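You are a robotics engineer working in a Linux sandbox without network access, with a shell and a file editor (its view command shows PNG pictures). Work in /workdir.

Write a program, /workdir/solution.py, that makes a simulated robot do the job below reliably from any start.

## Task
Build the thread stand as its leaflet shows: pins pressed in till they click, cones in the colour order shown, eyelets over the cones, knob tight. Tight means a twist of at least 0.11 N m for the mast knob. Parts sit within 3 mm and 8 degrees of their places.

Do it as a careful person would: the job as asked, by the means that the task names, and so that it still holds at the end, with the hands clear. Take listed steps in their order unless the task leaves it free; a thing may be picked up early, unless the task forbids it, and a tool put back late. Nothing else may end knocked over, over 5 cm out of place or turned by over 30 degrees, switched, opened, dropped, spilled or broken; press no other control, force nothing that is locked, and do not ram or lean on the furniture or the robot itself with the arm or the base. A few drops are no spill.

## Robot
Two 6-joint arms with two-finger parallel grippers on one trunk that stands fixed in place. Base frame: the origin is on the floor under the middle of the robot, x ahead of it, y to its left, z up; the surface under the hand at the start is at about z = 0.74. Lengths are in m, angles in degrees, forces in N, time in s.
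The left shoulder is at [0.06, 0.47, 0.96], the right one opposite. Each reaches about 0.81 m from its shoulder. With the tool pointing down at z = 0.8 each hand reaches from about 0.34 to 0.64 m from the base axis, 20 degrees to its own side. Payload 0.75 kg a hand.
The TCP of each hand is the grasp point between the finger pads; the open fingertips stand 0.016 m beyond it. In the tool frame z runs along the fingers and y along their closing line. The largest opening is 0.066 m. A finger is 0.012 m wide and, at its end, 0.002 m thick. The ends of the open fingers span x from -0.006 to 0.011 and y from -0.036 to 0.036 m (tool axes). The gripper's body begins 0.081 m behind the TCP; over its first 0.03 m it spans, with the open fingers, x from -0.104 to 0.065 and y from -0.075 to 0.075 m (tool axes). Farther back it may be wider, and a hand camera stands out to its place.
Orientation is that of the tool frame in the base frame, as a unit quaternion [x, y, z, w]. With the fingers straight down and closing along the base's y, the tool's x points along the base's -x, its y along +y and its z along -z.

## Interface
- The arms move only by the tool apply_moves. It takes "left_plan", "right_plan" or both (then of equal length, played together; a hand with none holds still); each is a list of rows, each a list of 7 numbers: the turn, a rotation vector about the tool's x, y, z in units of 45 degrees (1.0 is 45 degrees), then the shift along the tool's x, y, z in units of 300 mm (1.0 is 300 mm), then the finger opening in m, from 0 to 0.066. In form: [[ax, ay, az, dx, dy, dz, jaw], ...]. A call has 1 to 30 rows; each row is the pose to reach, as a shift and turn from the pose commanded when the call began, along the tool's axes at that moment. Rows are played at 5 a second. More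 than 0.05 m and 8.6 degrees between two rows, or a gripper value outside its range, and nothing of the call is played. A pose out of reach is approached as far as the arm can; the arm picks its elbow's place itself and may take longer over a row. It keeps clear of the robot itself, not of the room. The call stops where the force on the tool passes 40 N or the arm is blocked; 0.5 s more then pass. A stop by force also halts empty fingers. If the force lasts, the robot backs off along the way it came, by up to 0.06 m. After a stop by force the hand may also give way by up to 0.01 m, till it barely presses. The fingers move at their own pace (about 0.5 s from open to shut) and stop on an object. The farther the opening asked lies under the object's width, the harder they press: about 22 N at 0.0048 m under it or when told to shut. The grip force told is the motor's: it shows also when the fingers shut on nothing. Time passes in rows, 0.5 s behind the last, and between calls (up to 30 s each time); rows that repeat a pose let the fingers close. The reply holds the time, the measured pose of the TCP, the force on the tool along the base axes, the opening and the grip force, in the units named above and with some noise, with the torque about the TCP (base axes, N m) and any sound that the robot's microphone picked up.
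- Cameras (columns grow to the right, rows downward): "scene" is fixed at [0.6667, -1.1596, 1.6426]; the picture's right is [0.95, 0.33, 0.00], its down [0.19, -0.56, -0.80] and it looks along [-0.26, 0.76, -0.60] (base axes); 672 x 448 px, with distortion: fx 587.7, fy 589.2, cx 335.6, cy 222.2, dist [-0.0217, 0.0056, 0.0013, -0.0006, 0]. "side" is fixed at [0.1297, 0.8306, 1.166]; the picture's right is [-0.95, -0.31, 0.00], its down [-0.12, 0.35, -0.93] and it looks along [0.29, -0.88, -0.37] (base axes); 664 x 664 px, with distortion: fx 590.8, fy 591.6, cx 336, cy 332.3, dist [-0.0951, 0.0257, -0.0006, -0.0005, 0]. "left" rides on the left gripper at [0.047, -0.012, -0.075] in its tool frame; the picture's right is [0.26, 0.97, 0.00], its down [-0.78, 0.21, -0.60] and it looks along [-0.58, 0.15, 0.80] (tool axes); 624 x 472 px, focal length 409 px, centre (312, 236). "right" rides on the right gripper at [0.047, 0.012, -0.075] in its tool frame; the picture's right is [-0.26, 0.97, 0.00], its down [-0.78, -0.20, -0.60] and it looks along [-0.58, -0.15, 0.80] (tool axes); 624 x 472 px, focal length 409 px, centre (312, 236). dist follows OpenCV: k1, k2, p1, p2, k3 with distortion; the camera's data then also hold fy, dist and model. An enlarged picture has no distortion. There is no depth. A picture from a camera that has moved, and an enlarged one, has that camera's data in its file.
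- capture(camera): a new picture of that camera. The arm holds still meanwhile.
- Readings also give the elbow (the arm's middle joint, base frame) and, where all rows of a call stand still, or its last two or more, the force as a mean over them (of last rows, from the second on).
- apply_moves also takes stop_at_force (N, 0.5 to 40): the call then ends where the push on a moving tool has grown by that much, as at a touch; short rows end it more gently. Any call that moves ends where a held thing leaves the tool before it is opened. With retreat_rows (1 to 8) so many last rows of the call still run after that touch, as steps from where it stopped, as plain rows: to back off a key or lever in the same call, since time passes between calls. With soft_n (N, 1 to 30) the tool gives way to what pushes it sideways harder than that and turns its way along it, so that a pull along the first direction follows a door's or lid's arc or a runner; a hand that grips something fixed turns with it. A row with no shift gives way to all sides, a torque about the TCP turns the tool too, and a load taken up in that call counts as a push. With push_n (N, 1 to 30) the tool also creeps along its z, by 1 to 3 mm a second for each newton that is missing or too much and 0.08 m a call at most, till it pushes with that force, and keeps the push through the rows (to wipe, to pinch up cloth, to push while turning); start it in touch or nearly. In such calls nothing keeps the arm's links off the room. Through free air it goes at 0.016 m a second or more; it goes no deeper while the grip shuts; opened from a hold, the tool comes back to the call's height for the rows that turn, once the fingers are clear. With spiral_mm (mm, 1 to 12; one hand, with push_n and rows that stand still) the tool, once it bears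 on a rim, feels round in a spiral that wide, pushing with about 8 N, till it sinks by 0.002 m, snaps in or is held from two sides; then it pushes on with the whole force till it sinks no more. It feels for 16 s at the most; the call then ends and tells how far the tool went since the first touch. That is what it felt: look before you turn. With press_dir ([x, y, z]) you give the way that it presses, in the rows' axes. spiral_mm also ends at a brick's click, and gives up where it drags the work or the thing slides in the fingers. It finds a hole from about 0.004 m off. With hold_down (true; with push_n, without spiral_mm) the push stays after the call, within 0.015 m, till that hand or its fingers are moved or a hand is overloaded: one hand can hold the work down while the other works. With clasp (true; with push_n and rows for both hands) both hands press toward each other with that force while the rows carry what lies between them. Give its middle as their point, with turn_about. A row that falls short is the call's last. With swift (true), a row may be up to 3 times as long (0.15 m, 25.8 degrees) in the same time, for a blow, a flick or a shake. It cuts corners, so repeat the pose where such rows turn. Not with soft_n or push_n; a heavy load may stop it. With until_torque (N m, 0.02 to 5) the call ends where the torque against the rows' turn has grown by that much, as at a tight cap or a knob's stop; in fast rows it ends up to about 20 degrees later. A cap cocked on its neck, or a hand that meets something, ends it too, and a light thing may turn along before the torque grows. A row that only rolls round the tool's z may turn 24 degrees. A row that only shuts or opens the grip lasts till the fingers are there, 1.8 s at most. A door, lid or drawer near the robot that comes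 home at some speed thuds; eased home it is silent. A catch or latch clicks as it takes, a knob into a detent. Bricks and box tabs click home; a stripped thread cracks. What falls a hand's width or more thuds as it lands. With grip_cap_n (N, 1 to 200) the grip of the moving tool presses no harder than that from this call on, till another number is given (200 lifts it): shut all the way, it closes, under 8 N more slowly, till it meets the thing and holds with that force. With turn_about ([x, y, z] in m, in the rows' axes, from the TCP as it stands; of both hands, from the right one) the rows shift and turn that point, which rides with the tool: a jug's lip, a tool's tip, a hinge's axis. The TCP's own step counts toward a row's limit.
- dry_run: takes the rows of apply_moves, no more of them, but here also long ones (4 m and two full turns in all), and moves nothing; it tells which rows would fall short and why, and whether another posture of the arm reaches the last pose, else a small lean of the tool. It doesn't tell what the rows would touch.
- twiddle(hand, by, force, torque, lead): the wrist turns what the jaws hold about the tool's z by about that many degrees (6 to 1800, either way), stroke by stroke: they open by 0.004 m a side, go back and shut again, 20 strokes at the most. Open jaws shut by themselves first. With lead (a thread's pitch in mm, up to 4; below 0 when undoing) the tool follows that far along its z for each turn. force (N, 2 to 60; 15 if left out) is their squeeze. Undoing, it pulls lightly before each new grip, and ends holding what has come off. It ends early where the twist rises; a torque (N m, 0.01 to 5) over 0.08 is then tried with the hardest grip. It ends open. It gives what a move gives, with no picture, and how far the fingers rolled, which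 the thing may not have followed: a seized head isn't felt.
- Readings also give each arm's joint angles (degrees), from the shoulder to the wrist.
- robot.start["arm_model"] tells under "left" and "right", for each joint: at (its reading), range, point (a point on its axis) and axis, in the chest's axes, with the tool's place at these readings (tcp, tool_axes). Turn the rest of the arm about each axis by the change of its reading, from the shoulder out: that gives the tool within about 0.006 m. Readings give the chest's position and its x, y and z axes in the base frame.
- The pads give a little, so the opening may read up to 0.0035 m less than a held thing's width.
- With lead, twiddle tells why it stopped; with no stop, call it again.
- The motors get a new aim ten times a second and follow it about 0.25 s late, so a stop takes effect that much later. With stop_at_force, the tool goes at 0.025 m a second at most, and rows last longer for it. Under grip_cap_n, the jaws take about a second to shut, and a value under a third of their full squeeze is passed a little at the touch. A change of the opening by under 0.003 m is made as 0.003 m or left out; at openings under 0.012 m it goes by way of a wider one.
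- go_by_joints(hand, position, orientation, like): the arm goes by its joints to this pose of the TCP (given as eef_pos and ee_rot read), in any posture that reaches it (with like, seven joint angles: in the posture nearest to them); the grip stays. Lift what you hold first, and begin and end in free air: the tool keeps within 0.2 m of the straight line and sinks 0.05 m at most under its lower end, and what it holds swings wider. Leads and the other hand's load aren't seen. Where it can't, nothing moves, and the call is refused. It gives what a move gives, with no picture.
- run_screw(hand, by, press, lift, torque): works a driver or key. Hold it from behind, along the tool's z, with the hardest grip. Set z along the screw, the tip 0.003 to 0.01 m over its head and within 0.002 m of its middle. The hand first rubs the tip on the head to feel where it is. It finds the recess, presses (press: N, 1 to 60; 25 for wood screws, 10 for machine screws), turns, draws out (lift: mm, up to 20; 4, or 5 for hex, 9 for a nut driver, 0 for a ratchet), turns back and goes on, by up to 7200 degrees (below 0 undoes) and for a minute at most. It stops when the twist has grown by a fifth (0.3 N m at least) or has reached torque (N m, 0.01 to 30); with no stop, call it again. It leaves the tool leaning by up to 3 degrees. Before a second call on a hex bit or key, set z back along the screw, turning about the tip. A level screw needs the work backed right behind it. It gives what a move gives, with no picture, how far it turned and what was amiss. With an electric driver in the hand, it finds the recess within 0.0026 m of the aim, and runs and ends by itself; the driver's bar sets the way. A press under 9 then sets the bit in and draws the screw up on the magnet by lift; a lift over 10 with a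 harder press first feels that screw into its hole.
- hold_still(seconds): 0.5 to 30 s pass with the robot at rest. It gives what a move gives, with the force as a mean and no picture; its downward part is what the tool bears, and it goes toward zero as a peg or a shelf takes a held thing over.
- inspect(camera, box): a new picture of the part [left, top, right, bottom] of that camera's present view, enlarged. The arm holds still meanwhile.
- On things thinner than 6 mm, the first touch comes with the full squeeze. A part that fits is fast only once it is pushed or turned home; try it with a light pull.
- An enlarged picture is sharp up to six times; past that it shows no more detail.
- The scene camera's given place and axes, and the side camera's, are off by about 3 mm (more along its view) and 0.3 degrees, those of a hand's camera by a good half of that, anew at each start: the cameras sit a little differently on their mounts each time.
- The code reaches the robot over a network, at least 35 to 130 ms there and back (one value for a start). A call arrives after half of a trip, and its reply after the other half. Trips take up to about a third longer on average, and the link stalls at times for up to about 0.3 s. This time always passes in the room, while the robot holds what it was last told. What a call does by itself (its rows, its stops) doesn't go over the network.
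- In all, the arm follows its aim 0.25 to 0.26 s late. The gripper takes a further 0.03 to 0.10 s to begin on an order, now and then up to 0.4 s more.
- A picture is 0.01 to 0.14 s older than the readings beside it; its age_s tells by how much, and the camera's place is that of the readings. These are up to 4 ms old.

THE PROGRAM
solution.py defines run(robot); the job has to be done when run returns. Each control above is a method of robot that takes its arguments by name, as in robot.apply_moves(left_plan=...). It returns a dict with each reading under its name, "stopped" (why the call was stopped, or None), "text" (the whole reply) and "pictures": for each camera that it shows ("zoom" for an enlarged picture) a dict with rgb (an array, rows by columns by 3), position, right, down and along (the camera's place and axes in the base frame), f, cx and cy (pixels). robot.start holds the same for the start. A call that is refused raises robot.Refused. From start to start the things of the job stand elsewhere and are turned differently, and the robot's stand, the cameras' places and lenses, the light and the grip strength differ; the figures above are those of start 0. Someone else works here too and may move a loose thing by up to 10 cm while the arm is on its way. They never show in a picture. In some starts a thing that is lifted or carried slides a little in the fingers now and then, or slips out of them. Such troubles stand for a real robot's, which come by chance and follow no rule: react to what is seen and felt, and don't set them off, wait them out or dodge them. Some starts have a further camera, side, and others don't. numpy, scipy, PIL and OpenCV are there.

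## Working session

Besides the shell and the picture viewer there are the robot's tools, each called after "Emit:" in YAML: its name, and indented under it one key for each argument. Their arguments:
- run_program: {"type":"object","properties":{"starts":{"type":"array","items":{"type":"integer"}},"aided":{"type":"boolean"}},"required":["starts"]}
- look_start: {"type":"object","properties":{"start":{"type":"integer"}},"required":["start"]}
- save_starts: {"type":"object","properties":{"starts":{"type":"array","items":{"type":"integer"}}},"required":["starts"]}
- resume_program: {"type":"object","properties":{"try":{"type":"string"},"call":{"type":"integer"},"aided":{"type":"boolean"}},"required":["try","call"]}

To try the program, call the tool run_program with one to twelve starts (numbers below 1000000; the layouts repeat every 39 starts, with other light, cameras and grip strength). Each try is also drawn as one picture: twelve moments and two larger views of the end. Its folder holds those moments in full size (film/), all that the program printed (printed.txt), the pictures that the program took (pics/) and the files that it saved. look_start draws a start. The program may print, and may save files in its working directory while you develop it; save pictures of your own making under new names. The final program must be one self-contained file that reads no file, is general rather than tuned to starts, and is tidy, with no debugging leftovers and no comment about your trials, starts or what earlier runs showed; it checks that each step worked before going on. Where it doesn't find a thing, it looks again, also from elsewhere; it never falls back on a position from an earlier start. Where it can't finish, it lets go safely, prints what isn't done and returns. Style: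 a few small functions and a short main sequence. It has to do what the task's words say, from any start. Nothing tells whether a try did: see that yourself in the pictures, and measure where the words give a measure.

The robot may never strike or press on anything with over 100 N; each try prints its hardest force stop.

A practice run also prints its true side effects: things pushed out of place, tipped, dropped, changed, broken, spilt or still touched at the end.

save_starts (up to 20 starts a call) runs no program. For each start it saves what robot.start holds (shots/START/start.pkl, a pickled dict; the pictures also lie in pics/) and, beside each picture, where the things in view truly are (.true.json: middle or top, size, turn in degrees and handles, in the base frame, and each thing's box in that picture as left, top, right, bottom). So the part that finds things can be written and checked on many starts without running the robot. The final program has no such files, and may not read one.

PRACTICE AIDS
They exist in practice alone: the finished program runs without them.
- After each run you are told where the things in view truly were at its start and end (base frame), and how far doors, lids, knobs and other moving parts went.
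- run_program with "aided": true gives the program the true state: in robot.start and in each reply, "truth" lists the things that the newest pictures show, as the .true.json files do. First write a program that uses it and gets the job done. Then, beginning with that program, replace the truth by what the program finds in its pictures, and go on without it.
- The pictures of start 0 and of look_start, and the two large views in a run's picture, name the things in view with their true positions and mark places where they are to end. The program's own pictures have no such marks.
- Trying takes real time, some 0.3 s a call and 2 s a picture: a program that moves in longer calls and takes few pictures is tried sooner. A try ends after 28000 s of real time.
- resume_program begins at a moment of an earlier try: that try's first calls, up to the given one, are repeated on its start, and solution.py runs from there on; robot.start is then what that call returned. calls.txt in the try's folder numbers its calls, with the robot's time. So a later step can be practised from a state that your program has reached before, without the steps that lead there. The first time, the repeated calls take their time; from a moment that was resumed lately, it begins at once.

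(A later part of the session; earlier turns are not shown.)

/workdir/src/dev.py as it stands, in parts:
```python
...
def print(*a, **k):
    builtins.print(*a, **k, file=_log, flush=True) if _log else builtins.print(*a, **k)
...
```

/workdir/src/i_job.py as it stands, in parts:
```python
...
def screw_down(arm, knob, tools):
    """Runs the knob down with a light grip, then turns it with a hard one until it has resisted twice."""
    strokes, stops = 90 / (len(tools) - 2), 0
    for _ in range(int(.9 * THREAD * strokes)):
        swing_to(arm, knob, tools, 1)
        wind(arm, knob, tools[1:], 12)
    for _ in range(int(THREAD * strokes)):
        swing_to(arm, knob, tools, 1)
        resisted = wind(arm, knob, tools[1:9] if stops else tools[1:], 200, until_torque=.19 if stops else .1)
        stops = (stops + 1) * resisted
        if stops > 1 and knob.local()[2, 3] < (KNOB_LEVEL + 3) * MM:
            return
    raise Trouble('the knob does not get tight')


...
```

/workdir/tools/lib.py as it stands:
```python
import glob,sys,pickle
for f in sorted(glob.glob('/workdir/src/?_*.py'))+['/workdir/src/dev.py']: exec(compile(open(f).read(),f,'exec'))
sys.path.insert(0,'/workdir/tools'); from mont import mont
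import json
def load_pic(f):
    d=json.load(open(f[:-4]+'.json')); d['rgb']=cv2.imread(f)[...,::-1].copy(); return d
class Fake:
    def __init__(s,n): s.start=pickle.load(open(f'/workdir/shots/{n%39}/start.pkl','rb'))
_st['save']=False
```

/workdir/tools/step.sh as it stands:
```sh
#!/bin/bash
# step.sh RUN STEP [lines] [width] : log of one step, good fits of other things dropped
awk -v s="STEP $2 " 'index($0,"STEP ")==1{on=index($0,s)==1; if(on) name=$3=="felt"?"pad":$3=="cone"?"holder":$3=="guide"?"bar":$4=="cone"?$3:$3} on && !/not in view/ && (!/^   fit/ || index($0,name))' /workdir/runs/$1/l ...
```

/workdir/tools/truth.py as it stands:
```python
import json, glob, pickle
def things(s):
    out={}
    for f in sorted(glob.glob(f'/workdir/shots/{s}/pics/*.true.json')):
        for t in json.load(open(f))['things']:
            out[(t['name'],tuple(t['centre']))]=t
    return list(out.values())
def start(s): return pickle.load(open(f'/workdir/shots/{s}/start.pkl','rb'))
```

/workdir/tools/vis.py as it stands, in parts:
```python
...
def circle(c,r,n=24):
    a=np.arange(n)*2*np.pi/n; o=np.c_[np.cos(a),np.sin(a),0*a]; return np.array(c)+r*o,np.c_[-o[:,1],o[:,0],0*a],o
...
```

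View /workdir/view/a.jpg

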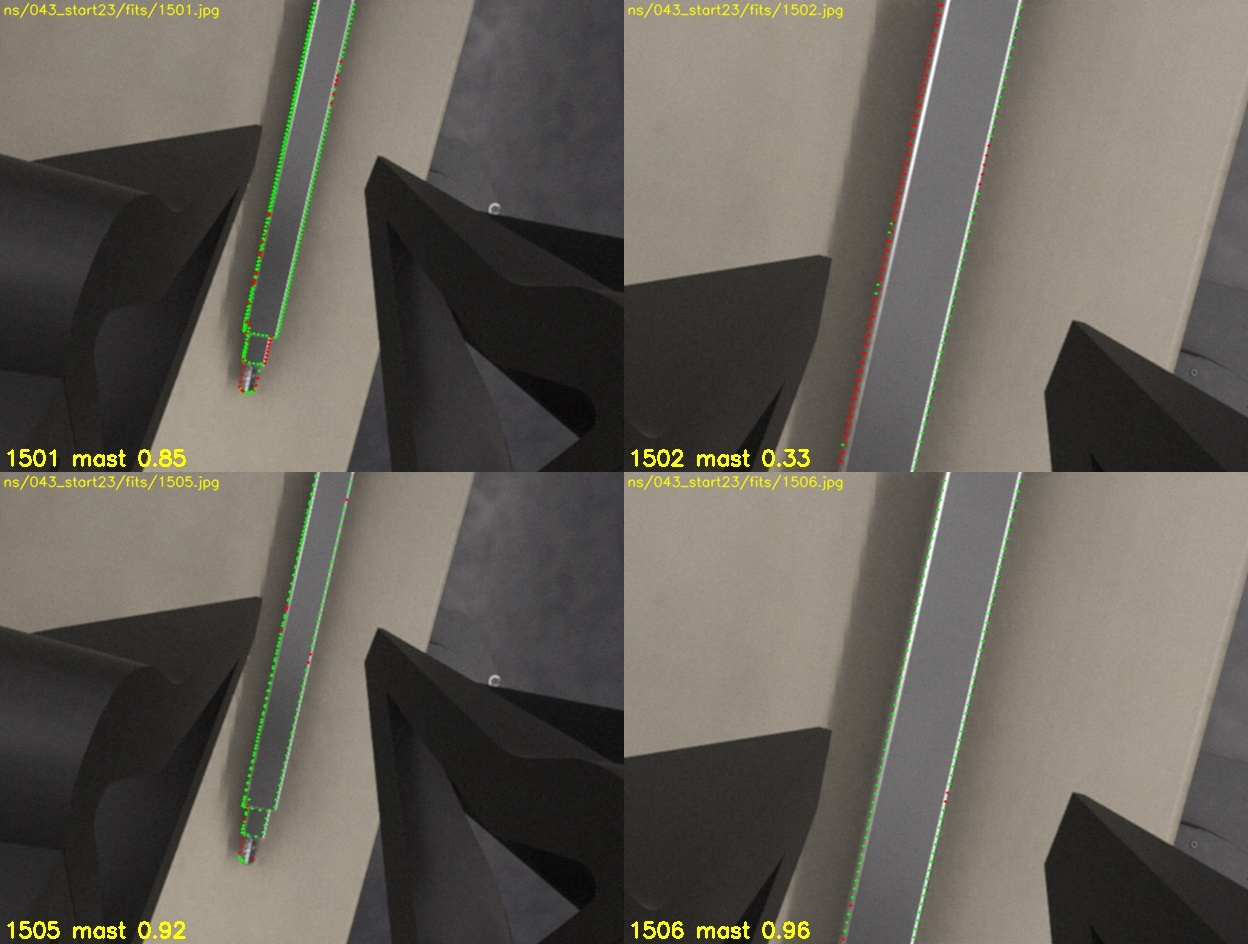

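```bash
cd /workdir; cat runs/043_start14/log.txt | head; python - <<'E'
exec(open('/workdir/tools/off.py').read())
for t in true_things(14):
    if 'cone' in t['name'] or 'bar' in t['name']: print(t['name'],t['centre'])
E
tools/step.sh 043_start38 1 900 130 | grep -E "PLAN|where|Trying|truth|believed|lower|STOP" | sed -E 's/own.*//; s/gap.*//' | head -50; for s in 16 36; do grep -B3 -A3 "no free way" runs/043_start$s/log.txt | grep -v "  fit" | cut -c1-170; done
```

```text
missing ['red cone']
missing ['red cone']
missing ['red cone']
Stopped: not found: red cone. Not done: mast, pin, pin, pin, pin, felt pad, felt pad, felt pad, felt pad, cone holder, cone holder, cone holder, cone holder, pink cone, red cone, purple cone, cream cone, bobbin, guide bar, knob, tightening the knob
cone holder [0.433, -0.206, 0.759]
overlock cone [0.452, 0.481, 0.795]
cone holder [0.654, -0.169, 0.759]
overlock cone [0.455, 0.625, 0.795]
cone holder [0.425, -0.295, 0.759]
overlock cone [0.509, 0.363, 0.795]
cone holder [0.295, -0.288, 0.759]
overlock cone [0.632, 0.569, 0.795]
guide bar [0.304, 0.328, 0.746]
PLAN pin at [595. -131. 744.] right cost 4.7 tilt 37 off 0 relay [0. -43. 9.]
95.5 r lower 1.1 p [596.1 -129.8 801.9] err [2. 1.5 1.1] [0. -0.1 0.5] F [-6. -4.8 1.8] 
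 where pin [0.1 -4.2 24.5] lean [-0.7 2.2] yaw 48.0 
113.0 r lower 5.8 p [551. 38.3 820.] err [2.1 2. 5.8] [0.3 -0.5 0.1] F [-7.8 -8. 2.8] 
114.0 r lower 5.8 p [550.5 37.9 820.] err [1.7 1.6 5.8] [0.6 -0.5 0.2] F [8.9 9.7 -1.2] 
115.0 r lower 5.7 p [550.5 38. 819.9] err [1.7 1.7 5.7] [0.7 -0.7 0.2] F [2.3 1.7 6.8] 
116.0 r lower 6.0 p [550.4 37.7 820.2] err [1.6 1.4 6.] [0.5 -0.5 0.] F [-2.2 -2. 4.6] 
 where pin [1.8 3.1 12.5] lean [-0.3 -0.6] yaw 47.6 
 where pin [2.6 -1.7 23.8] lean [-0.1 -0.3] yaw 47.8 
124.9 r lower 1.8 p [549. 35.1 814.6] err [0.2 -0.3 1.8] [0. 0.1 -0.] F [-5.7 -5.2 3.7] 
 where pin [0.2 -0. 6.9] lean [0.3 -0.7] yaw 47.6 
127.1 r lower 4.5 p [549.5 35.9 814.6] err [1. 0.1 4.5] [0.5 -0.1 -0.4] F [-4.7 -4.6 2.5] 
128.3 r lower 4.4 p [550. 36.5 814.6] err [1.5 0.8 4.4] [0.2 -0.3 -0.1] F [-2.6 -3.8 3.5] 
129.3 r lower -1.3 p [548.8 35.3 808.8] err [0.3 -0.5 -1.3] [0.2 -0.2 -0.] F [4.7 3.9 5.2] 
 where pin [-0. -0.1 0.3] lean [0. -0.4] yaw 0.1 
PLAN pin at [548. 35. 749.] left cost 0.7 tilt 28 off 0 goal [0. 129. 4.]
152.2 l lower 1.3 p [548.8 34.9 807.7] err [0.2 0.4 1.3] [0.1 -0. -0.] F [-4.5 5.6 0.8] 
 where pin [3.1 -7.1 34.6] lean [-3.3 9.3] yaw -71.4 
 where pin [1.6 -0.7 32.3] lean [-0.4 -0.1] yaw -71.7 
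176.8 l lower 6.7 p [550.8 205.2 821.1] err [0.6 -0.8 6.7] [-0.4 -0.1 -0.1] F [-4.6 2.4 9.] 
177.8 l lower 6.6 p [551.9 204.8 821.] err [1.7 -1.3 6.6] [-0.6 -0.4 0.1] F [-1.3 0.2 10.4] 
178.8 l lower 6.7 p [551.9 204.7 821.1] err [1.7 -1.4 6.7] [-0.5 -0.4 0.3] F [-5.7 2.4 9.9] 
179.8 l lower 6.7 p [551.7 204.6 821.1] err [1.6 -1.4 6.7] [-0.4 -0.4 0.2] F [-2.1 1.8 11.8] 
 where pin [1.3 0.2 17.1] lean [0.8 -1.7] yaw -71.7 
 where pin [1.8 -0.1 28.] lean [-0.3 0.1] yaw -72.0 
190.2 l lower 7.2 p [552.3 204.5 821.4] err [2.5 -1.3 7.2] [-0.7 -0.6 0.3] F [-4.6 2.6 11.1] 
191.2 l lower 7.2 p [552.2 204.3 821.3] err [2.4 -1.6 7.2] [-0.7 -0.4 0.2] F [0.2 0.2 9.2] 
192.2 l lower 7.1 p [552.5 204.2 821.2] err [2.7 -1.7 7.1] [-0.8 -0.5 0.4] F [2.1 -0.8 13.2] 
193.2 l lower 6.9 p [552.6 203.6 821.1] err [2.7 -2.2 6.9] [-0.6 -0.8 0.2] F [0.2 -0.1 14.9] 
 where pin [2.6 -1.7 17.5] lean [0.8 -2.5] yaw -71.3 
 where pin [1.6 3. 27.7] lean [-0.4 0.4] yaw -71.7 
199.8 l lower 7.3 p [549.6 206.6 821.4] err [0.9 -0.6 7.3] [-0.5 -0.4 0.2] F [-2.4 1.2 9.7] 
200.9 l lower 7.3 p [551. 206. 821.4] err [2.2 -1.2 7.3] [-0.4 -0.5 0.] F [-9.1 3.8 7.5] 
201.9 l lower 7.4 p [551.2 205.9 821.4] err [2.4 -1.3 7.4] [-0.5 -0.6 -0.] F [-2. 2.2 11.7] 
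202.9 l lower 7.5 p [551.2 205.5 821.5] err [2.4 -1.6 7.5] [-0.6 -0.6 0.1] F [-2.5 0.8 13.9] 
 where pin [1.5 -0.5 17.6] lean [0.6 -1.7] yaw -71.7 
 where pin [0.2 1.7 27.] lean [-0.5 -0.1] yaw -72.1 
215.1 l lower 7.1 p [552. 206.6 820.8] err [2.1 -0.3 7.1] [-0.3 -0.5 0.] F [1. 0.6 6.2] 
216.1 l lower 7.2 p [553.1 206. 820.9] err [3.2 -0.9 7.2] [-0.5 -0.9 0.1] F [0.9 0.9 9.2] 
217.1 l lower 7.1 p [552.9 205.8 820.9] err [3. -1. 7.1] [-0.6 -0.7 0.3] F [-1.8 0.8 7.8] 
218.2 l lower 7.2 p [552.8 205.7 821.] err [2.9 -1.1 7.2] [-0.6 -0.8 0.2] F [-0.9 0.2 10.8] 
 where pin [3.9 -1.1 17.4] lean [-0.3 -0.6] yaw -71.9 
 where pin [-0.6 -0.4 29.9] lean [-0.2 0.1] yaw -72.2 
224.7 l lower 7.3 p [552.8 207.1 820.6] err [1.2 -0.4 7.3] [-0.3 -0.3 0.3] F [-7.5 3.6 9.6] 
225.8 l lower 7.3 p [553. 206.9 820.6] err [1.4 -0.5 7.3] [-0.4 -0.4 0.1] F [-2.6 1.6 9.7] 
226.8 l lower 7.3 p [553.1 206.8 820.6] err [1.5 -0.6 7.3] [-0.4 -0.5 0.1] F [-1.8 2. 10.8] 
227.8 l lower 7.3 p [553. 206.7 820.6] err [1.4 -0.7 7.3] [-0.3 -0.5 -0.] F [-1.1 0.8 11.7] 
 where pin [3.6 -0.6 17.4] lean [0.4 -1.] yaw -72.0 
 where pin [1.2 0.7 29.6] lean [-0.4 -0.] yaw -72.1 
236.1 l lower 7.4 p [552.3 204.4 820.3] err [2.7 -1.7 7.4] [-0.5 -0.4 0.1] F [-6.8 2.7 7.9] 
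1160.4 l lower 2.2 p [683.7 219.2 833.7] err [0.2 0.6 2.2] [ 0.2 -0.1  0. ] F [-9.5  3.1  1.6] M [0.01, 0.07, -0.06] gap 0.0611 0.0  
1161.2 l lower 0.3 p [683.8 218.4 831.8] err [ 0.2 -0.2  0.3] [-0.  -0.1  0. ] F [-5.4  0.5  1.4] M [-0.06, -0.06, 0.03] gap 0.0611 0.1  
1162.8 l gripped p [683.5 218.6 830.8]  F [-3.    0.79  1.62] M [-0.11, -0.01, 0.03] gap 0.0467 12.5  
Trying again: no free way for the left arm.
1164.4 l MISHAP purple cone p [683.2 219.8 873.3]  F [-0.4  0.  -4.6] M [-0.04, -0.1, -0.04] gap 0.0467 12.3  
   believed [682. 220. 781.] text: time_s: 1164.4 left_eef_pos: [0.6795, 0.2228, 0.8745] left_ee_rot: [0.179, 0.945, -0.107, 0.251] left_contact_force: [-0.4, 0.0, -4.6] 
   truth [('cone holder', [0.442, -0.022, 0.788], [0.042, 0.04, 0.037], 157.0), ('overlock cone', [0.442, 0.063, 0.825], [0.057, 0.057, 0.11], -130.0), ('cone holder', [0
1065.8 l settle p [685.  345.1 845.9] err [ 0.7 -0.6  2. ] [ 0.  -0.5 -0.5] F [ 3.  -0.5  2. ] M [-0.04, 0.1, -0.02] gap 0.0614 0.0  
1067.2 l lower 1.2 p [683.1 345.3 832.5] err [-1.2 -0.3  1.2] [-0.2 -0.   0. ] F [2.2 0.  3.2] M [-0.02, 0.1, -0.02] gap 0.0614 0.1  
1068.8 l gripped p [681.5 345.9 827.9]  F [-1.42  0.35  1.42] M [-0.02, 0.0, 0.0] gap 0.0467 12.7  
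Trying again: no free way for the left arm.
1070.3 l MISHAP purple cone p [680.4 346.3 867.7]  F [ 0.1  0.7 -4.4] M [0.02, -0.09, 0.02] gap 0.0467 12.3  
   believed [679. 345. 776.] text: time_s: 1070.3 left_eef_pos: [0.6861, 0.3473, 0.8725] left_ee_rot: [0.307, 0.886, -0.087, 0.337] left_contact_force: [0.1, 0.7, -4.4] l
   truth [('cone holder', [0.442, -0.095, 0.789], [0.042, 0.04, 0.037], 31.0), ('overlock cone', [0.444, 0.165, 0.825], [0.057, 0.057, 0.11], 53.0), ('cone holder', [0.44
```

```bash
cd /workdir; tools/step.sh 043_start38 1 900 130 | grep -E "PLAN|where|Trying|truth|believed|lower|STOP|settle|watch" | sed -E 's/ own/ o/; s/gap.*//; s/ p \[[^]]*\]//; s/ F \[[^]]*\]//; s/yaw [-0-9.]*//' | awk '/lower/{n++; if(n>1) next} !/lower/{n=0} {print}' | sed -n '22,100p'
```

```text
152.2 l lower 1.3 err [0.2 0.4 1.3] [0.1 -0. -0.] 
 watch right merit 2.08 az -108 el 16 dist 0.26
 where pin [3.1 -7.1 34.6] lean [-3.3 9.3]  o [0.1 -0.3 2.1 -0.4 -9.9 -0.5]
167.1 l settle err [0.5 -0.2 -0.6] [-0. 0. 0.1] 
 where pin [1.6 -0.7 32.3] lean [-0.4 -0.1]  o [-0.3 -0.3 3.1 -0.7 -9.8 -0.5]
170.1 l settle err [-2. -1.2 0.4] [-0. -0.1 -0.1] 
171.9 l settle err [-1.9 0. 0.3] [0.3 0.1 -0.1] 
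173.7 l settle err [1.4 -0. 0.2] [0. 0.1 0.1] 
175.5 l settle err [-0.3 0.9 -0.4] [0.1 0.3 0.] 
176.8 l lower 6.7 err [0.6 -0.8 6.7] [-0.4 -0.1 -0.1] 
 where pin [1.3 0.2 17.1] lean [0.8 -1.7]  o [-0.1 -0.3 3.2 -0.3 -7.4 -0.8]
 where pin [1.8 -0.1 28.] lean [-0.3 0.1]  o [-0. -0.1 2.7 -0.5 -7.4 -0.7]
185.3 l settle err [-0.4 -0.9 1.1] [-0. 0. -0.1] 
187.1 l settle err [-0.2 1.1 -0.5] [0. 0.1 -0.1] 
188.9 l settle err [0.2 0.7 0.3] [-0. -0.1 -0.1] 
190.2 l lower 7.2 err [2.5 -1.3 7.2] [-0.7 -0.6 0.3] 
 where pin [2.6 -1.7 17.5] lean [0.8 -2.5]  o [-0.2 -0.4 3.2 -0.1 -3.9 -1.4]
 where pin [1.6 3. 27.7] lean [-0.4 0.4]  o [0.5 -0.2 2.4 -0.5 -4.6 -1.2]
198.6 l settle err [-0.1 -0.7 -0.9] [-0.2 -0. 0.1] 
199.8 l lower 7.3 err [0.9 -0.6 7.3] [-0.5 -0.4 0.2] 
 where pin [1.5 -0.5 17.6] lean [0.6 -1.7]  o [0.3 -0.1 2.8 -0.1 -2.1 -1.6]
 where pin [0.2 1.7 27.] lean [-0.5 -0.1]  o [0.2 -0.4 2.3 -0.4 -2.2 -1.1]
208.4 l settle err [-3.3 1.5 -3.8] [0.3 0.7 -0.1] 
210.2 l settle err [3.1 -0.2 2.2] [-0.2 -0.6 0.5] 
212.0 l settle err [-0.2 -0.9 -0.8] [-0.1 0.2 0.] 
213.8 l settle err [0.7 -0.3 2.7] [-0.1 -0.3 -0.] 
215.1 l lower 7.1 err [2.1 -0.3 7.1] [-0.3 -0.5 0.] 
 where pin [3.9 -1.1 17.4] lean [-0.3 -0.6]  o [0.5 0. 2.1 -0.3 -0.9 -1.1]
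 where pin [-0.6 -0.4 29.9] lean [-0.2 0.1]  o [0.7 -0.5 1.6 -0.5 -1.1 -0.9]
223.4 l settle err [-0. 0.3 -0.5] [0. -0.2 -0.] 
224.7 l lower 7.3 err [1.2 -0.4 7.3] [-0.3 -0.3 0.3] 
 where pin [3.6 -0.6 17.4] lean [0.4 -1.]  o [0.3 -0.2 2.1 -0.1 0.4 -1.2]
 where pin [1.2 0.7 29.6] lean [-0.4 -0.]  o [0.9 -0.3 1.2 -0.3 0.3 -1.]
233.0 l settle err [-0.1 1. 0.7] [0. 0.1 -0.1] 
234.8 l settle err [-0.4 -0.2 0.2] [-0.2 -0.2 0.1] 
236.1 l lower 7.4 err [2.7 -1.7 7.4] [-0.5 -0.4 0.1] 
 where pin [3.2 -3.4 17.3] lean [0.6 -1.3]  o [0.7 -0.1 1.6 0.1 2.5 -1.4]
 where pin [0.7 0.3 27.1] lean [-0.4 -0.1]  o [0.8 -0.1 0.6 -0.3 2.2 -1.]
244.8 l settle err [-2.1 0.1 -3.4] [-0.1 0.3 -0.4] 
246.6 l settle err [1.9 -0. 1.4] [0.1 -0.3 0.2] 
248.4 l settle err [0.4 -2. 1.9] [-0.2 0. -0.] 
250.2 l settle err [0. -0.8 1.6] [0.1 -0.2 -0.] 
251.5 l lower 7.4 err [0.8 -0.7 7.4] [-0.3 -0.4 0.2] 
 where pin [3. -0.7 17.1] lean [0.4 -1.]  o [1.2 -0. 1.3 0. 3.9 -0.8]
 where pin [-0.1 -0.3 30.4] lean [-0.3 -0.2]  o [1.3 -0.2 1. -0.2 3.9 -0.7]
259.7 l settle err [-0.1 0.1 0.3] [-0. -0.2 -0.1] 
261.0 l lower 7.3 err [1.2 -0.6 7.3] [-0.5 -0.4 0.1] 
 where pin [-1.7 -0. 17.1] lean [0. -0.4]  o [1.6 -0.1 1.6 -0.1 5.1 -1.]
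 where pin [2.3 3.5 28.9] lean [0.4 0.1]  o [1. -0.1 0.6 -0.1 5. -0.7]
269.1 l settle err [2.3 0.8 1.8] [-0. -0.6 -0.1] 
271.0 l settle err [-0.4 -0.7 -0.7] [-0.2 0.3 0.1] 
272.8 l settle err [1.4 0.1 0.2] [0.1 -0.2 -0.1] 
274.6 l settle err [0. -0.1 0.8] [-0.1 -0.4 0.4] 
275.9 l lower 7.5 err [3.6 -2.3 7.5] [-0.5 -0.4 0.4] 
 where pin [7.2 -5. 17.2] lean [0. -1.3]  o [1.4 -0.1 1.8 -0.2 7.2 -0.7]
Trying again: the pin does not go in.
 believed [550. 208. 772.] text: time_s: 282.0 left_eef_pos: [0.5377, 0.2102, 0.8292] left_ee_rot: [0.563, 0.775, -0.197, 0.209] l
 truth [('spool pin', [0.541, 0.215, 0.826], [0.008, 0.008, 0.103], -71.0)]
PLAN pin at [549. 206. 872.] left cost 0.2 goal [0. 129. 4.]
 watch right merit 2.29 az -140 el 20 dist 0.21
 where pin [7.5 -1.4 38.8] lean [-0.9 0.5]  o [1.1 1.2 0.8 -0.5 6.9 -0.3]
292.6 l settle err [2.2 0.4 0.9] [-0.3 -1. -0.1] 
294.5 l settle err [-0.5 -0.9 -0.1] [-0. 0.4 0.1] 
296.3 l settle err [-1.8 -0.4 -2.] [0.1 0.2 -0.2] 
298.1 l settle err [-0.4 1.1 -0.8] [0. 0.3 -0.1] 
299.3 l lower 6.9 err [2.1 0.2 6.9] [-0.3 -0.4 0.3] 
 where pin [0.8 1. 17.] lean [1. -2.8]  o [1.5 0.2 1.3 0.2 10.3 -1.4]
 where pin [1.9 0.7 29.3] lean [-0.7 -1.4]  o [1.7 0. 0.7 -0.2 11.5 -1.1]
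307.7 l settle err [-0.2 -0.9 0.5] [0. -0.1 -0.3] 
309.0 l lower 7.5 err [1.8 -0.1 7.5] [-0.7 -0.2 0.2] 
 where pin [2.5 -0.6 17.1] lean [0.1 -0.]  o [2.7 -0.3 1.8 -0. 12.4 -1.3]
 where pin [-0. 0.5 28.1] lean [0. 0.3]  o [2.4 0.1 0.7 -0. 12.2 -0.4]
317.4 l settle err [0.6 1.8 0.8] [-0.1 -0. -0.] 
319.2 l settle err [0.5 -0.3 0.1] [-0.1 0.2 -0.1] 
320.5 l lower 7.4 err [2.1 -1.1 7.4] [-0.6 -0.3 0.4] 
 where pin [1.7 -0.7 16.9] lean [0.7 -1.8]  o [2.5 0.2 1.5 0.5 14.6 -0.9]
 where pin [-0.7 -0.9 26.8] lean [0.1 -0.2]  o [2.4 -0.3 0.7 0. 14.7 -1.2]
329.4 l settle err [-0.6 0.1 0.5] [-0.1 -0.2 0.] 
330.6 l lower 7.1 err [0.9 -1.2 7.1] [-0.5 -0.1 -0.1] 
```

```bash
cd /workdir; grep -l spiral src_old*/*.py exp/*.py | head; cat > tools/ins.py <<'E'
import re,glob,sys,numpy as np
num=lambda s:np.array([float(x) for x in s.split()])
def attempts(pref):
    out=[]
    for d in sorted(glob.glob(f'/workdir/runs/{pref}*')):
        held=False; last=None; low=[]; name=None
        for l in open(d+'/log.txt'):
            if l.startswith('PLAN'): name=l.split(' at ')[0].split()[-1]; held=' tilt ' not in l; last=None; goal=' goal ' in l or name=='pin'; n=0
            if ' gripped ' in l: held=True; last=None
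            if not held: continue
            m=re.match(r'([\d.]+) (\w) settle p \[([^]]*)\] err \[([^]]*)\] \[([^]]*)\]',l)
            if m: last=(m[2],num(m[3]),num(m[4]),num(m[5])); low=[]
            m=re.match(r'([\d.]+) (\w) lower ([-\d.]+) p \[([^]]*)\] err \[([^]]*)\]',l)
            if m and last: low.append(num(m[5]))
            if l.startswith('   where') and low and last and goal:
                w=num(re.search(r'\[([^]]*)\]',l)[1]); s=np.array([60,470 if last[0]=='l' else -470]); r=last[1][:2]-s; R=np.linalg.norm(r); r/=R; t=np.array([-r[1],r[0]])*(1 if last[0]=='r' else -1)
                f=lambda v:np.array([v[:2]@r,v[:2]@t]); n+=1
                out.append(dict(run=d.split('/')[-1],name=name,arm=last[0],R=R,s=f(last[2]),sz=last[2][2],l0=f(low[0]),lz=[x[2] for x in low],w=f(w),h=w[2],n=n)); last=None; low=[]
    return out
if __name__=='__main__':
    A=sum((attempts(p) for p in sys.argv[1:]),[])
    depth=dict(pin=18.4,pad=85,holder=77,bobbin=18,mast=18,cone=77,bar=24,knob=6)
    for k,d in depth.items():
        a=[x for x in A if x['name']==k]
        if a: print(k,len(a),'entered',sum(x['h']<d-3.5 for x in a),'first',sum(x['h']<d-3.5 for x in a if x['n']==1),'of',sum(x['n']==1 for x in a))
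E
python tools/ins.py 043; python - <<'E'
import sys; sys.path.insert(0,'/workdir/tools'); from ins import *
import cv2
A=attempts('043')+attempts('037')
im=np.full((500,1500,3),255,np.uint8)
for j,key in enumerate(('s','l0','w')):
    c=np.array([250+500*j,250]); cv2.putText(im,key,(c[0]-240,20),0,.7,(0,0,0),1)
    for r in (1,2,3): cv2.circle(im,tuple(map(int,c)),60*r,(200,200,200),1)
    for x in A:
        if x['name']=='pin' and (x['n']<3 or key!='s') and x['run']!='043_start8' and x['run']!='043_start1':
            ok=x['h']<(14.9 if x['h']>13.5 else 10.5 ); p=c+60*x[key]*[1,-1]
            cv2.circle(im,tuple(map(int,p)),4,(0,160,0) if ok else (0,0,255),-1 if x['arm']=='r' else 1)
cv2.imwrite('/workdir/view/a.png',im)
E
```

```text
exp/e4.py
pin 159 entered 63 first 39 of 54
pad 31 entered 30 first 29 of 30
holder 30 entered 29 first 28 of 29
bobbin 13 entered 11 first 9 of 11
mast 17 entered 5 first 2 of 6
cone 20 entered 20 first 20 of 20
bar 7 entered 6 first 5 of 6
knob 8 entered 8 first 8 of 8
```

View /workdir/view/a.png

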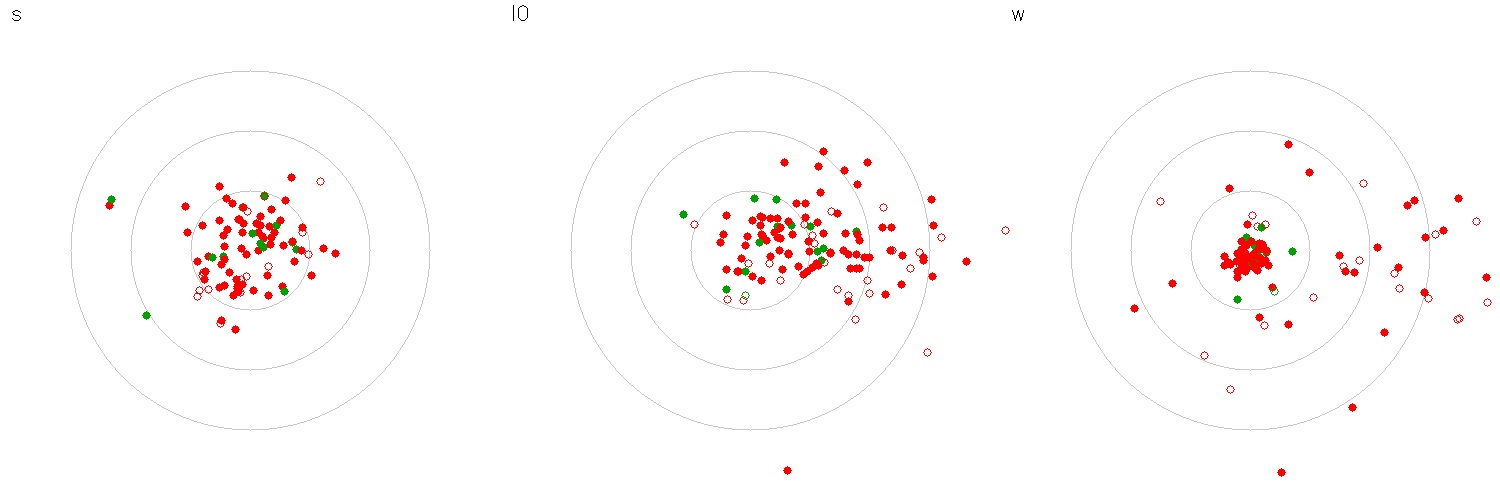

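```bash
cd /workdir; python - <<'E'
import sys; sys.path.insert(0,'/workdir/tools'); from ins import *
A=[x for x in attempts('043')+attempts('037') if x['name']=='pin' and x['run'] not in('043_start8','043_start1')]
for x in A: x['ok']=np.linalg.norm(x['w'])<1.1 and x['h']<14.9 or x['h']<11
F=[x for x in A if x['n']==1]
print(len(F),sum(x['ok'] for x in F))
for lo,hi in((-3,-.6),(-.6,-.2),(-.2,.2),(.2,.6),(.6,3)):
    a=[x for x in A if lo<=x['s'][0]<hi and x['n']<3]; print('radial',lo,hi,len(a),sum(x['ok'] for x in a), 'drift ok',np.round(np.mean([x['l0']-x['s'] for x in a if x['ok']],0),2))
for lo,hi in((0,.3),(.3,.6),(.6,3)):
    a=[x for x in A if lo<=abs(x['s'][1])<hi and x['n']<3]; print('tang',lo,hi,len(a),sum(x['ok'] for x in a))
for lo,hi in((0,500),(500,580),(580,640),(640,700),(700,900)):
    a=[x for x in A if lo<=x['R']<hi and x['n']<3]; print('R',lo,hi,len(a),sum(x['ok'] for x in a))
for x in A:
    if not x['ok'] and x['n']<3: print(x['run'],x['arm'],round(x['R']),x['n'],x['s'].round(1),x['sz'],x['l0'].round(1),x['w'].round(1),x['h'])
print('free-air drift by type')
B=attempts('043')
for k in('pad','holder','cone','bar','knob','bobbin'):
    d=np.array([x['l0']-x['s'] for x in B if x['name']==k]); print(k,d.mean(0).round(2),d.std(0).round(2))
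E
```

```text
73 55
radial -3 -0.6 16 10 drift ok [1.9  0.02]
radial -0.6 -0.2 20 13 drift ok [1.1  0.36]
radial -0.2 0.2 23 17 drift ok [ 0.47 -0.13]
radial 0.2 0.6 19 17 drift ok [0.24 0.08]
radial 0.6 3 13 9 drift ok [-0.35  0.1 ]
tang 0 0.3 33 26
tang 0.3 0.6 27 21
tang 0.6 3 32 19
R 0 500 8 3
R 500 580 23 14
R 580 640 22 17
R 640 700 22 19
R 700 900 17 13
043_start11 l 534 1 [1.2 1.1] -0.3 [ 3.  -1.7] [1.9 1.1] 18.0
043_start11 r 697 1 [-0.9 -0.2] -0.4 [ 3.6 -0.2] [ 3.9 -0.5] 17.4
043_start16 r 480 1 [-0.7 -0.1] 0.1 [1.6 1.3] [0.6 1.8] 12.9
043_start23 r 669 1 [-0.3 -0.8] -2.8 [ 2.9 -0.2] [-1.9 -1. ] 17.8
043_start38 r 703 1 [-0.5 -0.6] 0.4 [ 2.9 -0.1] [3.5 0.9] 12.5
043_start38 l 556 1 [-0.7 -0.7] -0.4 [0.9 0.4] [ 1.1 -0.8] 17.1
043_start38 l 556 2 [-0.2 -0.7] 0.3 [ 2.8 -0. ] [3.1 0.3] 17.5
043_start38 l 552 1 [-0.9 -0.8] -0.8 [ 1.8 -1.2] [ 0.2 -1.3] 17.0
043_start38 l 554 2 [0.2 0.9] 0.5 [ 1.6 -0.8] [ 2.5 -0.6] 17.1
043_start38 r 759 1 [0.7 1.2] 1.3 [ 1.3 -0.1] [2.9 0.2] 18.3
043_start38 r 757 2 [-0.7 -0.4] -1.2 [ 1.7 -0.3] [ 1.7 -0.4] 18.0
043_start38 r 632 1 [-0.5 -1.2] -0.7 [ 1.6 -0.9] [ 4.4 -1.8] 12.2
043_start38 r 630 2 [-0.4  0.2] 1.1 [ 1.6 -0.1] [ 1.5 -0.1] 13.1
043_start9 r 596 1 [0.1 0.3] -1.0 [2.  1.5] [2.7 0.8] 17.7
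043_start9 r 594 2 [-0.4 -0.2] 0.3 [-0.2 -0.4] [ 0.2 -1.1] 11.5
037_start0 r 497 1 [-0.2  0.5] 0.3 [0.6 1.5] [1.  1.3] 18.0
037_start0 r 438 1 [0.1 0.4] -0.4 [1.8 0.2] [2.1 0. ] 17.9
037_start19 r 735 1 [-0.2 -1.3] 8.2 [ 0.  -0.4] [ 0.6 -1.2] 29.8
037_start19 r 698 2 [-43.8   0.4] 1.3 [-40.1   1.5] [-53.8  -1.7] 22.6
037_start2 r 525 1 [-0.1 -0.6] -0.9 [ 1.1 -0.3] [ 2.5 -0.3] 17.7
037_start28 l 550 1 [ 1.  -0.1] -0.6 [ 2.7 -0.3] [ 2.4 -0.4] 18.0
037_start3 r 597 1 [-0.5  1.1] -1.1 [3.  0.8] [5.1 0.1] 17.9
037_start34 l 429 1 [ 0.3 -0.3] 0.4 [2.2 0.7] [ 3.5 -1.1] 17.9
037_start34 l 427 2 [-0.8 -0.7] 0.0 [ 0.5 -0.5] [-0.8 -1.8] 17.9
037_start7 r 503 1 [0.9 0.4] 1.2 [2.8 7.1] [ 3.  12.8] 15.5
037_start7 r 502 2 [-0.1  0.7] -2.4 [1.2 1.6] [-0.2 -0.1] 17.7
free-air drift by type
pad [0.13 0.07] [1.03 0.84]
holder [0.61 0.01] [1.37 0.78]
cone [-0.17 -0.28] [1.13 0.54]
bar [-0.09  0.13] [0.7  0.45]
knob [ 0.79 -0.22] [1.17 0.43]
bobbin [0.58 0.19] [1.36 0.52]
```

```bash
cd /workdir; grep -n -B3 -A6 spiral exp/e4.py | cut -c1-220; grep -l "spiral_mm" runs/*/solution.py; grep -ih "spiral\|felt round\|since the first touch" runs/*/printed.txt runs/*/log.txt 2>/dev/null | cut -c1-330 | head
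```

```text
12-    R.settle(tool_for(.002),at=pin.local()[:3,3]); R.snap(); FIXED(robot,'side',P,.04); print('tip',(pin.point()-P)/MM)
13-    R.send(np.array([R.aim])); save_state(c,'hover')
14-    down=R.tool()[2,:3]*-1
15:    R.send(np.array([R.aim]*3),push_n=15,spiral_mm=4,press_dir=down.tolist()); SHOW(R,'spiral'); print(R.reply['text'][-600:]); print('tip',(pin.point()-P)/MM)
16-    R.snap(); FIXED(robot,'side',P,.06)
17-    R.send(np.array([R.aim]*10),push_n=28,press_dir=down.tolist()); SHOW(R,'push'); print('tip',(pin.point()-P)/MM)
18-    R.snap(); FIXED(robot,'side',P,.06)
19-    R.grip(.03); R.slide(R.tool()@shift(-.08*Z)); R.grip(OPEN); v=R.snap(); measure(v,c.base); print(c.base.point()); FIXED(robot,'side',P+.04*Z,.08)
runs/013_start4/solution.py
runs/014_start4/solution.py
40.5 r spiral p [494.  -41.9 797.7]  F [-2.6  -3.6   7.04] M [0.09, -0.13, -0.02] gap 0.0066 32.8 stopped in row 3 (right hand): it sank and bears again, or is held from two sides; the commanded pose is now the measured one {'the right tool went since the first touch': [0.0008, 0.0009, -0.012], 'stopped in row 3 (right hand)': '
the right tool went since the first touch: [0.0008, 0.0009, -0.012]
```

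```bash
cd /workdir; for s in 9 11 16 20 36; do n=$(grep -E "^STEP.*mast" runs/043_start$s/log.txt | awk '{print $2}'); echo "== $s"; tools/step.sh 043_start$s $n 900 130 | grep -E "PLAN|where|Trying|lower|STOP|settle" | sed -E 's/ own/ o/; s/gap.*//; s/ p \[[^]]*\]//; s/ F \[[^]]*\]//' | awk '/where/{w=1} !w&&!/PLAN/{next} /settle/{s=$0; next} s{print s; s=""} /lower/{l=$0; next} l{print l; l=""} {print}' | head -22; done
```

```text
== 9
PLAN mast at [572. -437. 744.] right cost 1.4 tilt 46 off 0 goal [60. 0. 4.]
 where mast [-16.8 5.5 32.6] lean [-1.4 5.8] yaw -4.3 o [3.6 -2.1 -2.5 3. 5.9 3.4]
952.4 r settle err [2.5 -2.1 -1.6] [0.1 0. -0.4] 
 where mast [3.5 -1.2 32.1] lean [-8.3 7.1] yaw 6.0 o [3.7 -0.6 -4.2 -1.2 4.5 -0.5]
957.9 r settle err [-0.2 0.2 -1.3] [-0.3 0.2 -0.1] 
 where mast [-0.8 -0.5 31.4] lean [-7.1 7.5] yaw 0.6 o [4.2 -0.3 -4.2 -1.3 4.3 -0.8]
962.0 r settle err [1.2 0.3 -1.1] [0. 0.1 0.4] 
972.3 r lower 8.5 err [1.2 2.2 8.5] [0.4 -0.9 0.5] 
 where mast [-1.7 2.9 18.8] lean [1.1 -0.6] yaw -0.7 o [4.1 -0.9 -4.2 -0.6 6.3 0.3]
 where mast [1.2 0.3 29.7] lean [0.1 -0.3] yaw 0.2 o [4.1 -0.9 -4.5 -0.8 6.5 0.4]
980.2 r settle err [-0.6 0.7 3.1] [0.4 -0.3 -0.1] 
 where mast [0.3 1.1 34.7] lean [-7.3 6.8] yaw 0.1 o [4.9 -0.8 -3.9 -0.5 6.5 0.4]
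984.1 r settle err [0.6 1.1 0.3] [-0.1 0. 0.2] 
985.2 r lower 3.0 err [0.5 0.3 3.] [-0.1 -0.3 0.] 
 where mast [0.2 -0.1 10.8] lean [-1.6 0.7] yaw 0.3 o [3.9 -0.5 -4.3 -0.3 4.6 0.6]
994.0 r lower 0.7 err [-0.4 0.6 0.7] [-0.4 -0.2 0.5] 
 where mast [0.2 1.3 0.4] lean [-0.1 -0.] yaw -2.6 o [0.2 1.3 0.4 0.1 -0.1 -2.6]
== 11
PLAN mast at [581. -376. 744.] right cost 3.1 tilt 62 off 0 goal [60. 0. 4.]
 where mast [-4.5 8.7 29.5] lean [-6.9 6.4] yaw 89.5 o [-0.5 -0.8 3. 0.6 -0.8 0.2]
1277.3 r settle err [1.3 -0.5 -2.4] [-0. 0.2 -0.2] 
1286.3 r lower 8.0 err [-1.8 2.9 8.] [0.8 -0.2 0.2] 
 where mast [-2.7 3.5 18.] lean [0.1 -0.4] yaw 90.4 o [-0. 0.2 3.3 0.3 -0.3 0.3]
 where mast [-1.9 1.4 28.9] lean [-0. -0.3] yaw 90.4 o [-0.5 0. 2.9 0.3 -0.6 0.2]
1293.5 r settle err [-2.3 -0.9 -2.9] [-0.4 0.3 0.4] 
 where mast [-3.1 -1.8 30.1] lean [-6.7 7.4] yaw 90.1 o [-0.5 0.1 2.9 0.1 -0.5 0.2]
1298.9 r settle err [-0.2 -0.2 0.2] [-0. 0.3 -0.] 
1308.6 r lower 8.0 err [-0.6 3.4 8.] [1.2 0. 0.] 
 where mast [-1. 4. 17.9] lean [0.2 -0.2] yaw 90.0 o [0.1 -0. 3.5 -0. 0.4 0.4]
 where mast [-1.3 0.1 25.5] lean [0.1 -0.3] yaw 90.2 o [-0.2 -0. 2.9 0.2 -0.3 0.3]
1315.3 r settle err [0.7 0.4 -0.1] [0.2 -0. -0.1] 
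 where mast [1.1 0.9 33.1] lean [-7.2 6.9] yaw 89.6 o [-0.6 0. 3.3 0.1 -0.2 0.1]
1318.7 r settle err [0.5 0.5 1.5] [-0.2 -0.3 -0.1] 
1325.5 r lower 1.2 err [-0.7 1.3 1.2] [0.1 -0.1 0.3] 
 where mast [0.5 -0.1 11.5] lean [-0.4 0.7] yaw 89.9 o [-0.5 -0.2 3. 0.6 0.6 0.]
1329.3 r lower 1.6 err [0.3 -0.2 1.6] [0.1 -0.1 -0.] 
 where mast [0. -0.3 0.9] lean [0.4 -0.1] yaw -2.7 o [0. -0.3 0.9 0.1 0.4 -2.7]
== 16
PLAN mast at [542. -488. 744.] right cost 0.7 tilt 28 off 0 goal [60. 0. 4.]
 where mast [-5.3 1.7 32.] lean [-6.8 7.3] yaw 0.2 o [0.6 -0.7 -0.9 0.4 0.2 0.6]
928.0 r settle err [0.1 0.4 0.7] [0.2 0.2 0.2] 
929.0 r lower 3.4 err [-1.2 0.7 3.4] [-0.1 -0.5 0.1] 
 where mast [-0.1 -2. 6.5] lean [-1.1 0.3] yaw -0.3 o [1.8 -1. 0.9 0.1 -1. 1.]
937.9 r lower 0.5 err [-0.1 -0.9 0.5] [-0.3 -0.1 -0.] 
 where mast [-0.2 -1.6 0.3] lean [0.1 0.] yaw -1.1 o [-0.2 -1.6 0.3 -0. 0.1 -1.1]
== 20
PLAN mast at [586. -466. 744.] right cost 1.4 tilt 46 off 0 goal [60. 0. 4.]
 where mast [-8.2 4.9 31.8] lean [-6.8 6.9] yaw -1.8 o [3.1 -0.6 -2.8 2. 0.4 1.8]
924.1 r settle err [-0.5 -0.4 -1.1] [-0.2 -0.1 0.1] 
933.7 r lower 7.1 err [1.6 1.2 7.1] [0.5 -0.8 -0.] 
 where mast [-3.8 3.6 18.] lean [2.1 -1.1] yaw -1.6 o [4.8 -0.2 -4.1 2.7 3.4 3.3]
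 where mast [-1.3 2.4 31.7] lean [0.2 -0.4] yaw 0.5 o [4.9 -0.5 -3.8 2.3 3.7 3.3]
941.7 r settle err [-0.7 1.5 0.6] [-0.1 0.1 0.1] 
 where mast [-0.2 -0.4 34.] lean [-6.9 7.4] yaw -0.2 o [5.7 -0.6 -3.8 3. 3.8 3.6]
945.0 r settle err [0.3 0.6 -0.3] [0.1 -0.2 0.] 
954.6 r lower 5.7 err [-0.9 1.1 5.7] [0.4 -0.4 -0.] 
 where mast [0.3 -0.5 17.6] lean [0.1 0.6] yaw 0.2 o [4.6 -0.3 -4. 3.5 4.5 2.6]
 where mast [-1. -0.9 27.3] lean [0. -0.3] yaw 0.0 o [5.5 -0.3 -4.1 3.3 4.5 2.8]
963.8 r settle err [0.8 0.1 1.3] [0.1 -0.1 0.1] 
 where mast [2.3 -0.1 35.1] lean [-7.1 6.8] yaw 0.4 o [5.1 -0.3 -4. 3.3 4.5 3.]
967.5 r settle err [-0.1 -0.5 3.3] [0.3 -0. -0.1] 
976.8 r lower 6.3 err [1.9 2.4 6.3] [0.2 -0.8 0.3] 
 where mast [-0.1 -0.4 17.7] lean [1.6 0.8] yaw 0.6 o [4.7 -0.5 -4.3 3.7 7. 2.1]
 where mast [-0.1 1.2 26.6] lean [0. 0.] yaw 0.5 o [4.9 -0.5 -4.2 3.5 7.2 2.1]
983.9 r settle err [0.4 0.2 -3.2] [-0. 0.2 -0.1] 
 where mast [0.2 -0.3 30.1] lean [-6.8 7.] yaw -0.0 o [5.1 -0.6 -4.6 3.7 7.2 2.5]
992.9 r settle err [-1.8 -1. -1.5] [-0.4 0.2 0.] 
1001.5 r lower 7.4 err [-0. 3.8 7.4] [0.5 -0.6 0.5] 
== 36
PLAN mast at [528. -401. 744.] right cost 1.1 tilt 46 off 0 goal [60. 0. 4.]
 where mast [-3.8 2.1 31.5] lean [-6.6 7.6] yaw 90.4 o [-0.7 -1. -0.3 -0.7 0.5 -0.2]
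854.7 r settle err [-0.4 0.5 -1.5] [-0.3 0.3 -0.1] 
864.9 r lower 1.0 err [-1.3 1.5 1.] [0.2 -0.2 0.3] 
 where mast [-0.1 0.4 10.6] lean [-1. 0.3] yaw 89.4 o [0.1 -0. -0.5 0.5 1. -0.2]
868.2 r lower 0.7 err [-0.2 0.9 0.7] [0.1 -0.3 0.3] 
 where mast [0.2 0.3 0.2] lean [0.2 -0.1] yaw -0.5 o [0.2 0.3 0.2 0.1 0.2 -0.5]
```

```bash
cd /workdir; for s in 9 11 16 20 36; do echo "== $s $(grep -c wound runs/043_start$s/log.txt) strokes"; grep wound runs/043_start$s/log.txt | tail -7 | sed -E 's/ p \[[^]]*\]//; s/ +/ /g; s/ F \[[^]]*\]//; s/err \[[^]]*\]/turnerr/; s/until_torque//; s/stopped in row ([0-9]+).*/STOP \1/' | cut -c1-150; tail -3 runs/043_start$s/log.txt | cut -c1-100; done
```

```text
== 9 31 strokes
1961.1 r wound {'': 0.1} h 2.2 skew -6.4 turnerr [ 0.3 -0. 0. ] M [-0.02, 0.07, 0.07] gap 0.0224 33.0 
1981.5 r wound {'': 0.1} h 2.1 skew -5.7 turnerr [ 0. 0. -0.] M [0.03, 0.02, 0.05] gap 0.0219 32.8 
2008.2 r wound {'': 0.1} h 1.8 skew -6.1 turnerr [0. 0.3 0.3] M [0.19, 0.02, 0.14] gap 0.0224 32.7 
2029.6 r wound {'': 0.1} h 1.5 skew -5.8 turnerr [ 0.2 0.3 -0.1] M [0.2, -0.01, 0.09] gap 0.023 33.1 
2050.0 r wound {'': 0.1} h 1.3 skew -4.9 turnerr [ 0.1 -0.1 33.5] M [-0.13, 0.11, 0.08] gap 0.023 32.7 STOP 25
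2068.4 r wound {'': 0.19} h 1.1 skew -5.9 turnerr [-0. -0.6 3.8] M [-0.06, 0.02, 0.07] gap 0.0224 33.2 STOP 9
2082.4 r wound {'': 0.05} h 1.1 skew -4.4 turnerr [ 0.1 -0.1 0. ] M [0.03, -0.01, -0.08] gap 0.023 5.6 
   locate knob [0.62 0.66] own [-1.4 -1.4 -4.9 -0.9 -0.2 -6.3]
STEP end cpu 318 wall 4607
The thread stand is built.
== 11 29 strokes
2139.3 l wound {} h 2.3 skew -1.2 turnerr [-0.2 -0.3 0. ] M [-0.01, -0.17, 0.09] gap 0.0226 9.9 
2160.2 l wound {'': 0.1} h 2.0 skew -1.6 turnerr [-0.1 -0.3 0.3] M [0.04, -0.16, 0.12] gap 0.0226 33.6 
2190.8 l wound {'': 0.1} h 1.7 skew -1.3 turnerr [-0.2 -0.2 0.4] M [-0.12, -0.06, 0.09] gap 0.0228 32.7 
2211.6 l wound {'': 0.1} h 1.5 skew -1.6 turnerr [ 0. -0.2 0.2] M [0.11, -0.05, 0.11] gap 0.0222 33.0 
2227.6 l wound {'': 0.1} h 2.9 skew -1.4 turnerr [ 0.3 -0. 66.5] M [-0.18, -0.13, -0.09] gap 0.0222 33.5 STOP 6
2240.4 l wound {'': 0.19} h 2.1 skew -2.0 turnerr [0.1 0.6 8.6] M [-0.14, -0.1, -0.06] gap 0.0228 32.9 STOP 7
2252.0 l wound {'': 0.05} h 1.9 skew -2.5 turnerr [0.1 0.2 0.3] M [0.04, 0.05, -0.06] gap 0.0232 6.5 
   locate knob [0.8  0.75] own [-8.2 -0.2 -5.2  0.2 -1.3  2.2]
STEP end cpu 373 wall 4225
The thread stand is built.
== 16 21 strokes
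1689.6 r wound {} h 2.9 skew -3.2 turnerr [ 0.4 -0.4 -0.1] M [0.03, 0.02, 0.07] gap 0.0235 10.0 
1709.7 r wound {} h 2.6 skew -3.1 turnerr [ 0.3 -0.4 0. ] M [-0.01, -0.04, 0.15] gap 0.0234 10.1 
1733.6 r wound {'': 0.1} h 2.4 skew -3.6 turnerr [-0.1 -0.2 0.4] M [-0.01, -0.01, 0.12] gap 0.0224 33.0 
1756.6 r wound {'': 0.1} h 2.0 skew -3.6 turnerr [ 0.1 -0.4 -0.1] M [0.0, 0.02, 0.14] gap 0.0221 32.6 
1784.5 r wound {'': 0.1} h 1.7 skew -3.2 turnerr [-0.5 -0.1 2. ] M [-0.19, 0.08, -0.12] gap 0.0222 32.8 STOP 17
1805.1 r wound {'': 0.19} h 1.1 skew -3.4 turnerr [-0.2 -0.3 1.4] M [0.12, -0.2, -0.03] gap 0.0221 32.8 STOP 9
1817.2 r wound {'': 0.05} h 1.5 skew -3.0 turnerr [ 0. -0.1 0.1] M [-0.08, 0.06, -0.1] gap 0.0237 6.5 
   locate knob [0.71 0.76] own [-0.1 -2.3 -4.9 -0.7  0.2 -1.3]
STEP end cpu 338 wall 3961
The thread stand is built.
== 20 30 strokes
2035.6 r wound {} h 2.3 skew -5.9 turnerr [0. 0.1 0.5] M [0.05, 0.07, 0.09] gap 0.0232 11.6 
2061.5 r wound {'': 0.1} h 2.3 skew -5.7 turnerr [ 0. -0.2 0.3] M [0.05, -0.02, 0.09] gap 0.0232 24.8 
2083.6 r wound {'': 0.1} h 2.0 skew -5.7 turnerr [-0. -0.3 0.2] M [0.08, -0.02, 0.12] gap 0.0228 24.9 
2110.8 r wound {'': 0.1} h 1.9 skew -4.8 turnerr [ 0. -0.3 0.7] M [0.06, -0.06, 0.09] gap 0.0224 25.2 
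2127.0 r wound {'': 0.1} h 1.6 skew -5.3 turnerr [-0. -0.5 53.4] M [0.02, -0.18, -0.05] gap 0.0224 25.1 STOP 10
2143.4 r wound {'': 0.19} h 1.5 skew -4.7 turnerr [-0.1 -0.2 4. ] M [0.11, -0.11, 0.13] gap 0.0224 25.0 STOP 9
2154.9 r wound {'': 0.05} h 1.6 skew -4.9 turnerr [-0.2 -0.3 0.1] M [-0.03, -0.04, -0.09] gap 0.0232 3.6 
   locate knob [0.62 0.66] own [ -1.9  -3.4  -4.3   0.1  -0.5 -19.5]
STEP end cpu 337 wall 4906
The thread stand is built.
== 36 21 strokes
1591.5 l wound {} h 2.8 skew -2.8 turnerr [-0.3 -0.1 0.2] M [-0.06, 0.08, 0.17] gap 0.0235 10.2 
1613.2 l wound {} h 2.5 skew -2.6 turnerr [-0.4 -0.1 0. ] M [-0.14, -0.01, 0.11] gap 0.0233 9.9 
1644.2 l wound {'': 0.1} h 2.3 skew -3.8 turnerr [-0.3 -0.2 -0.1] M [-0.18, -0.04, 0.14] gap 0.0221 32.4 
1672.7 l wound {'': 0.1} h 1.8 skew -3.3 turnerr [-0.3 -0.2 -0.2] M [0.03, 0.14, 0.09] gap 0.0221 33.0 
1702.5 l wound {'': 0.1} h 1.6 skew -2.7 turnerr [-0.5 0.4 16.1] M [0.1, 0.19, -0.14] gap 0.0224 32.8 STOP 19
1722.8 l wound {'': 0.19} h 1.7 skew -1.2 turnerr [-0.1 0.2 2.4] M [-0.15, -0.09, -0.02] gap 0.0221 33.3 STOP 8
1734.9 l wound {'': 0.05} h 0.2 skew -2.0 turnerr [ 0. -0.1 0.1] M [-0.02, 0.08, -0.09] gap 0.0235 6.9 
   locate knob [0.79 0.77] own [ 1.4  0.9 -6.  -0.4  1.1 -1.3]
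STEP end cpu 271 wall 4167
The thread stand is built.
```

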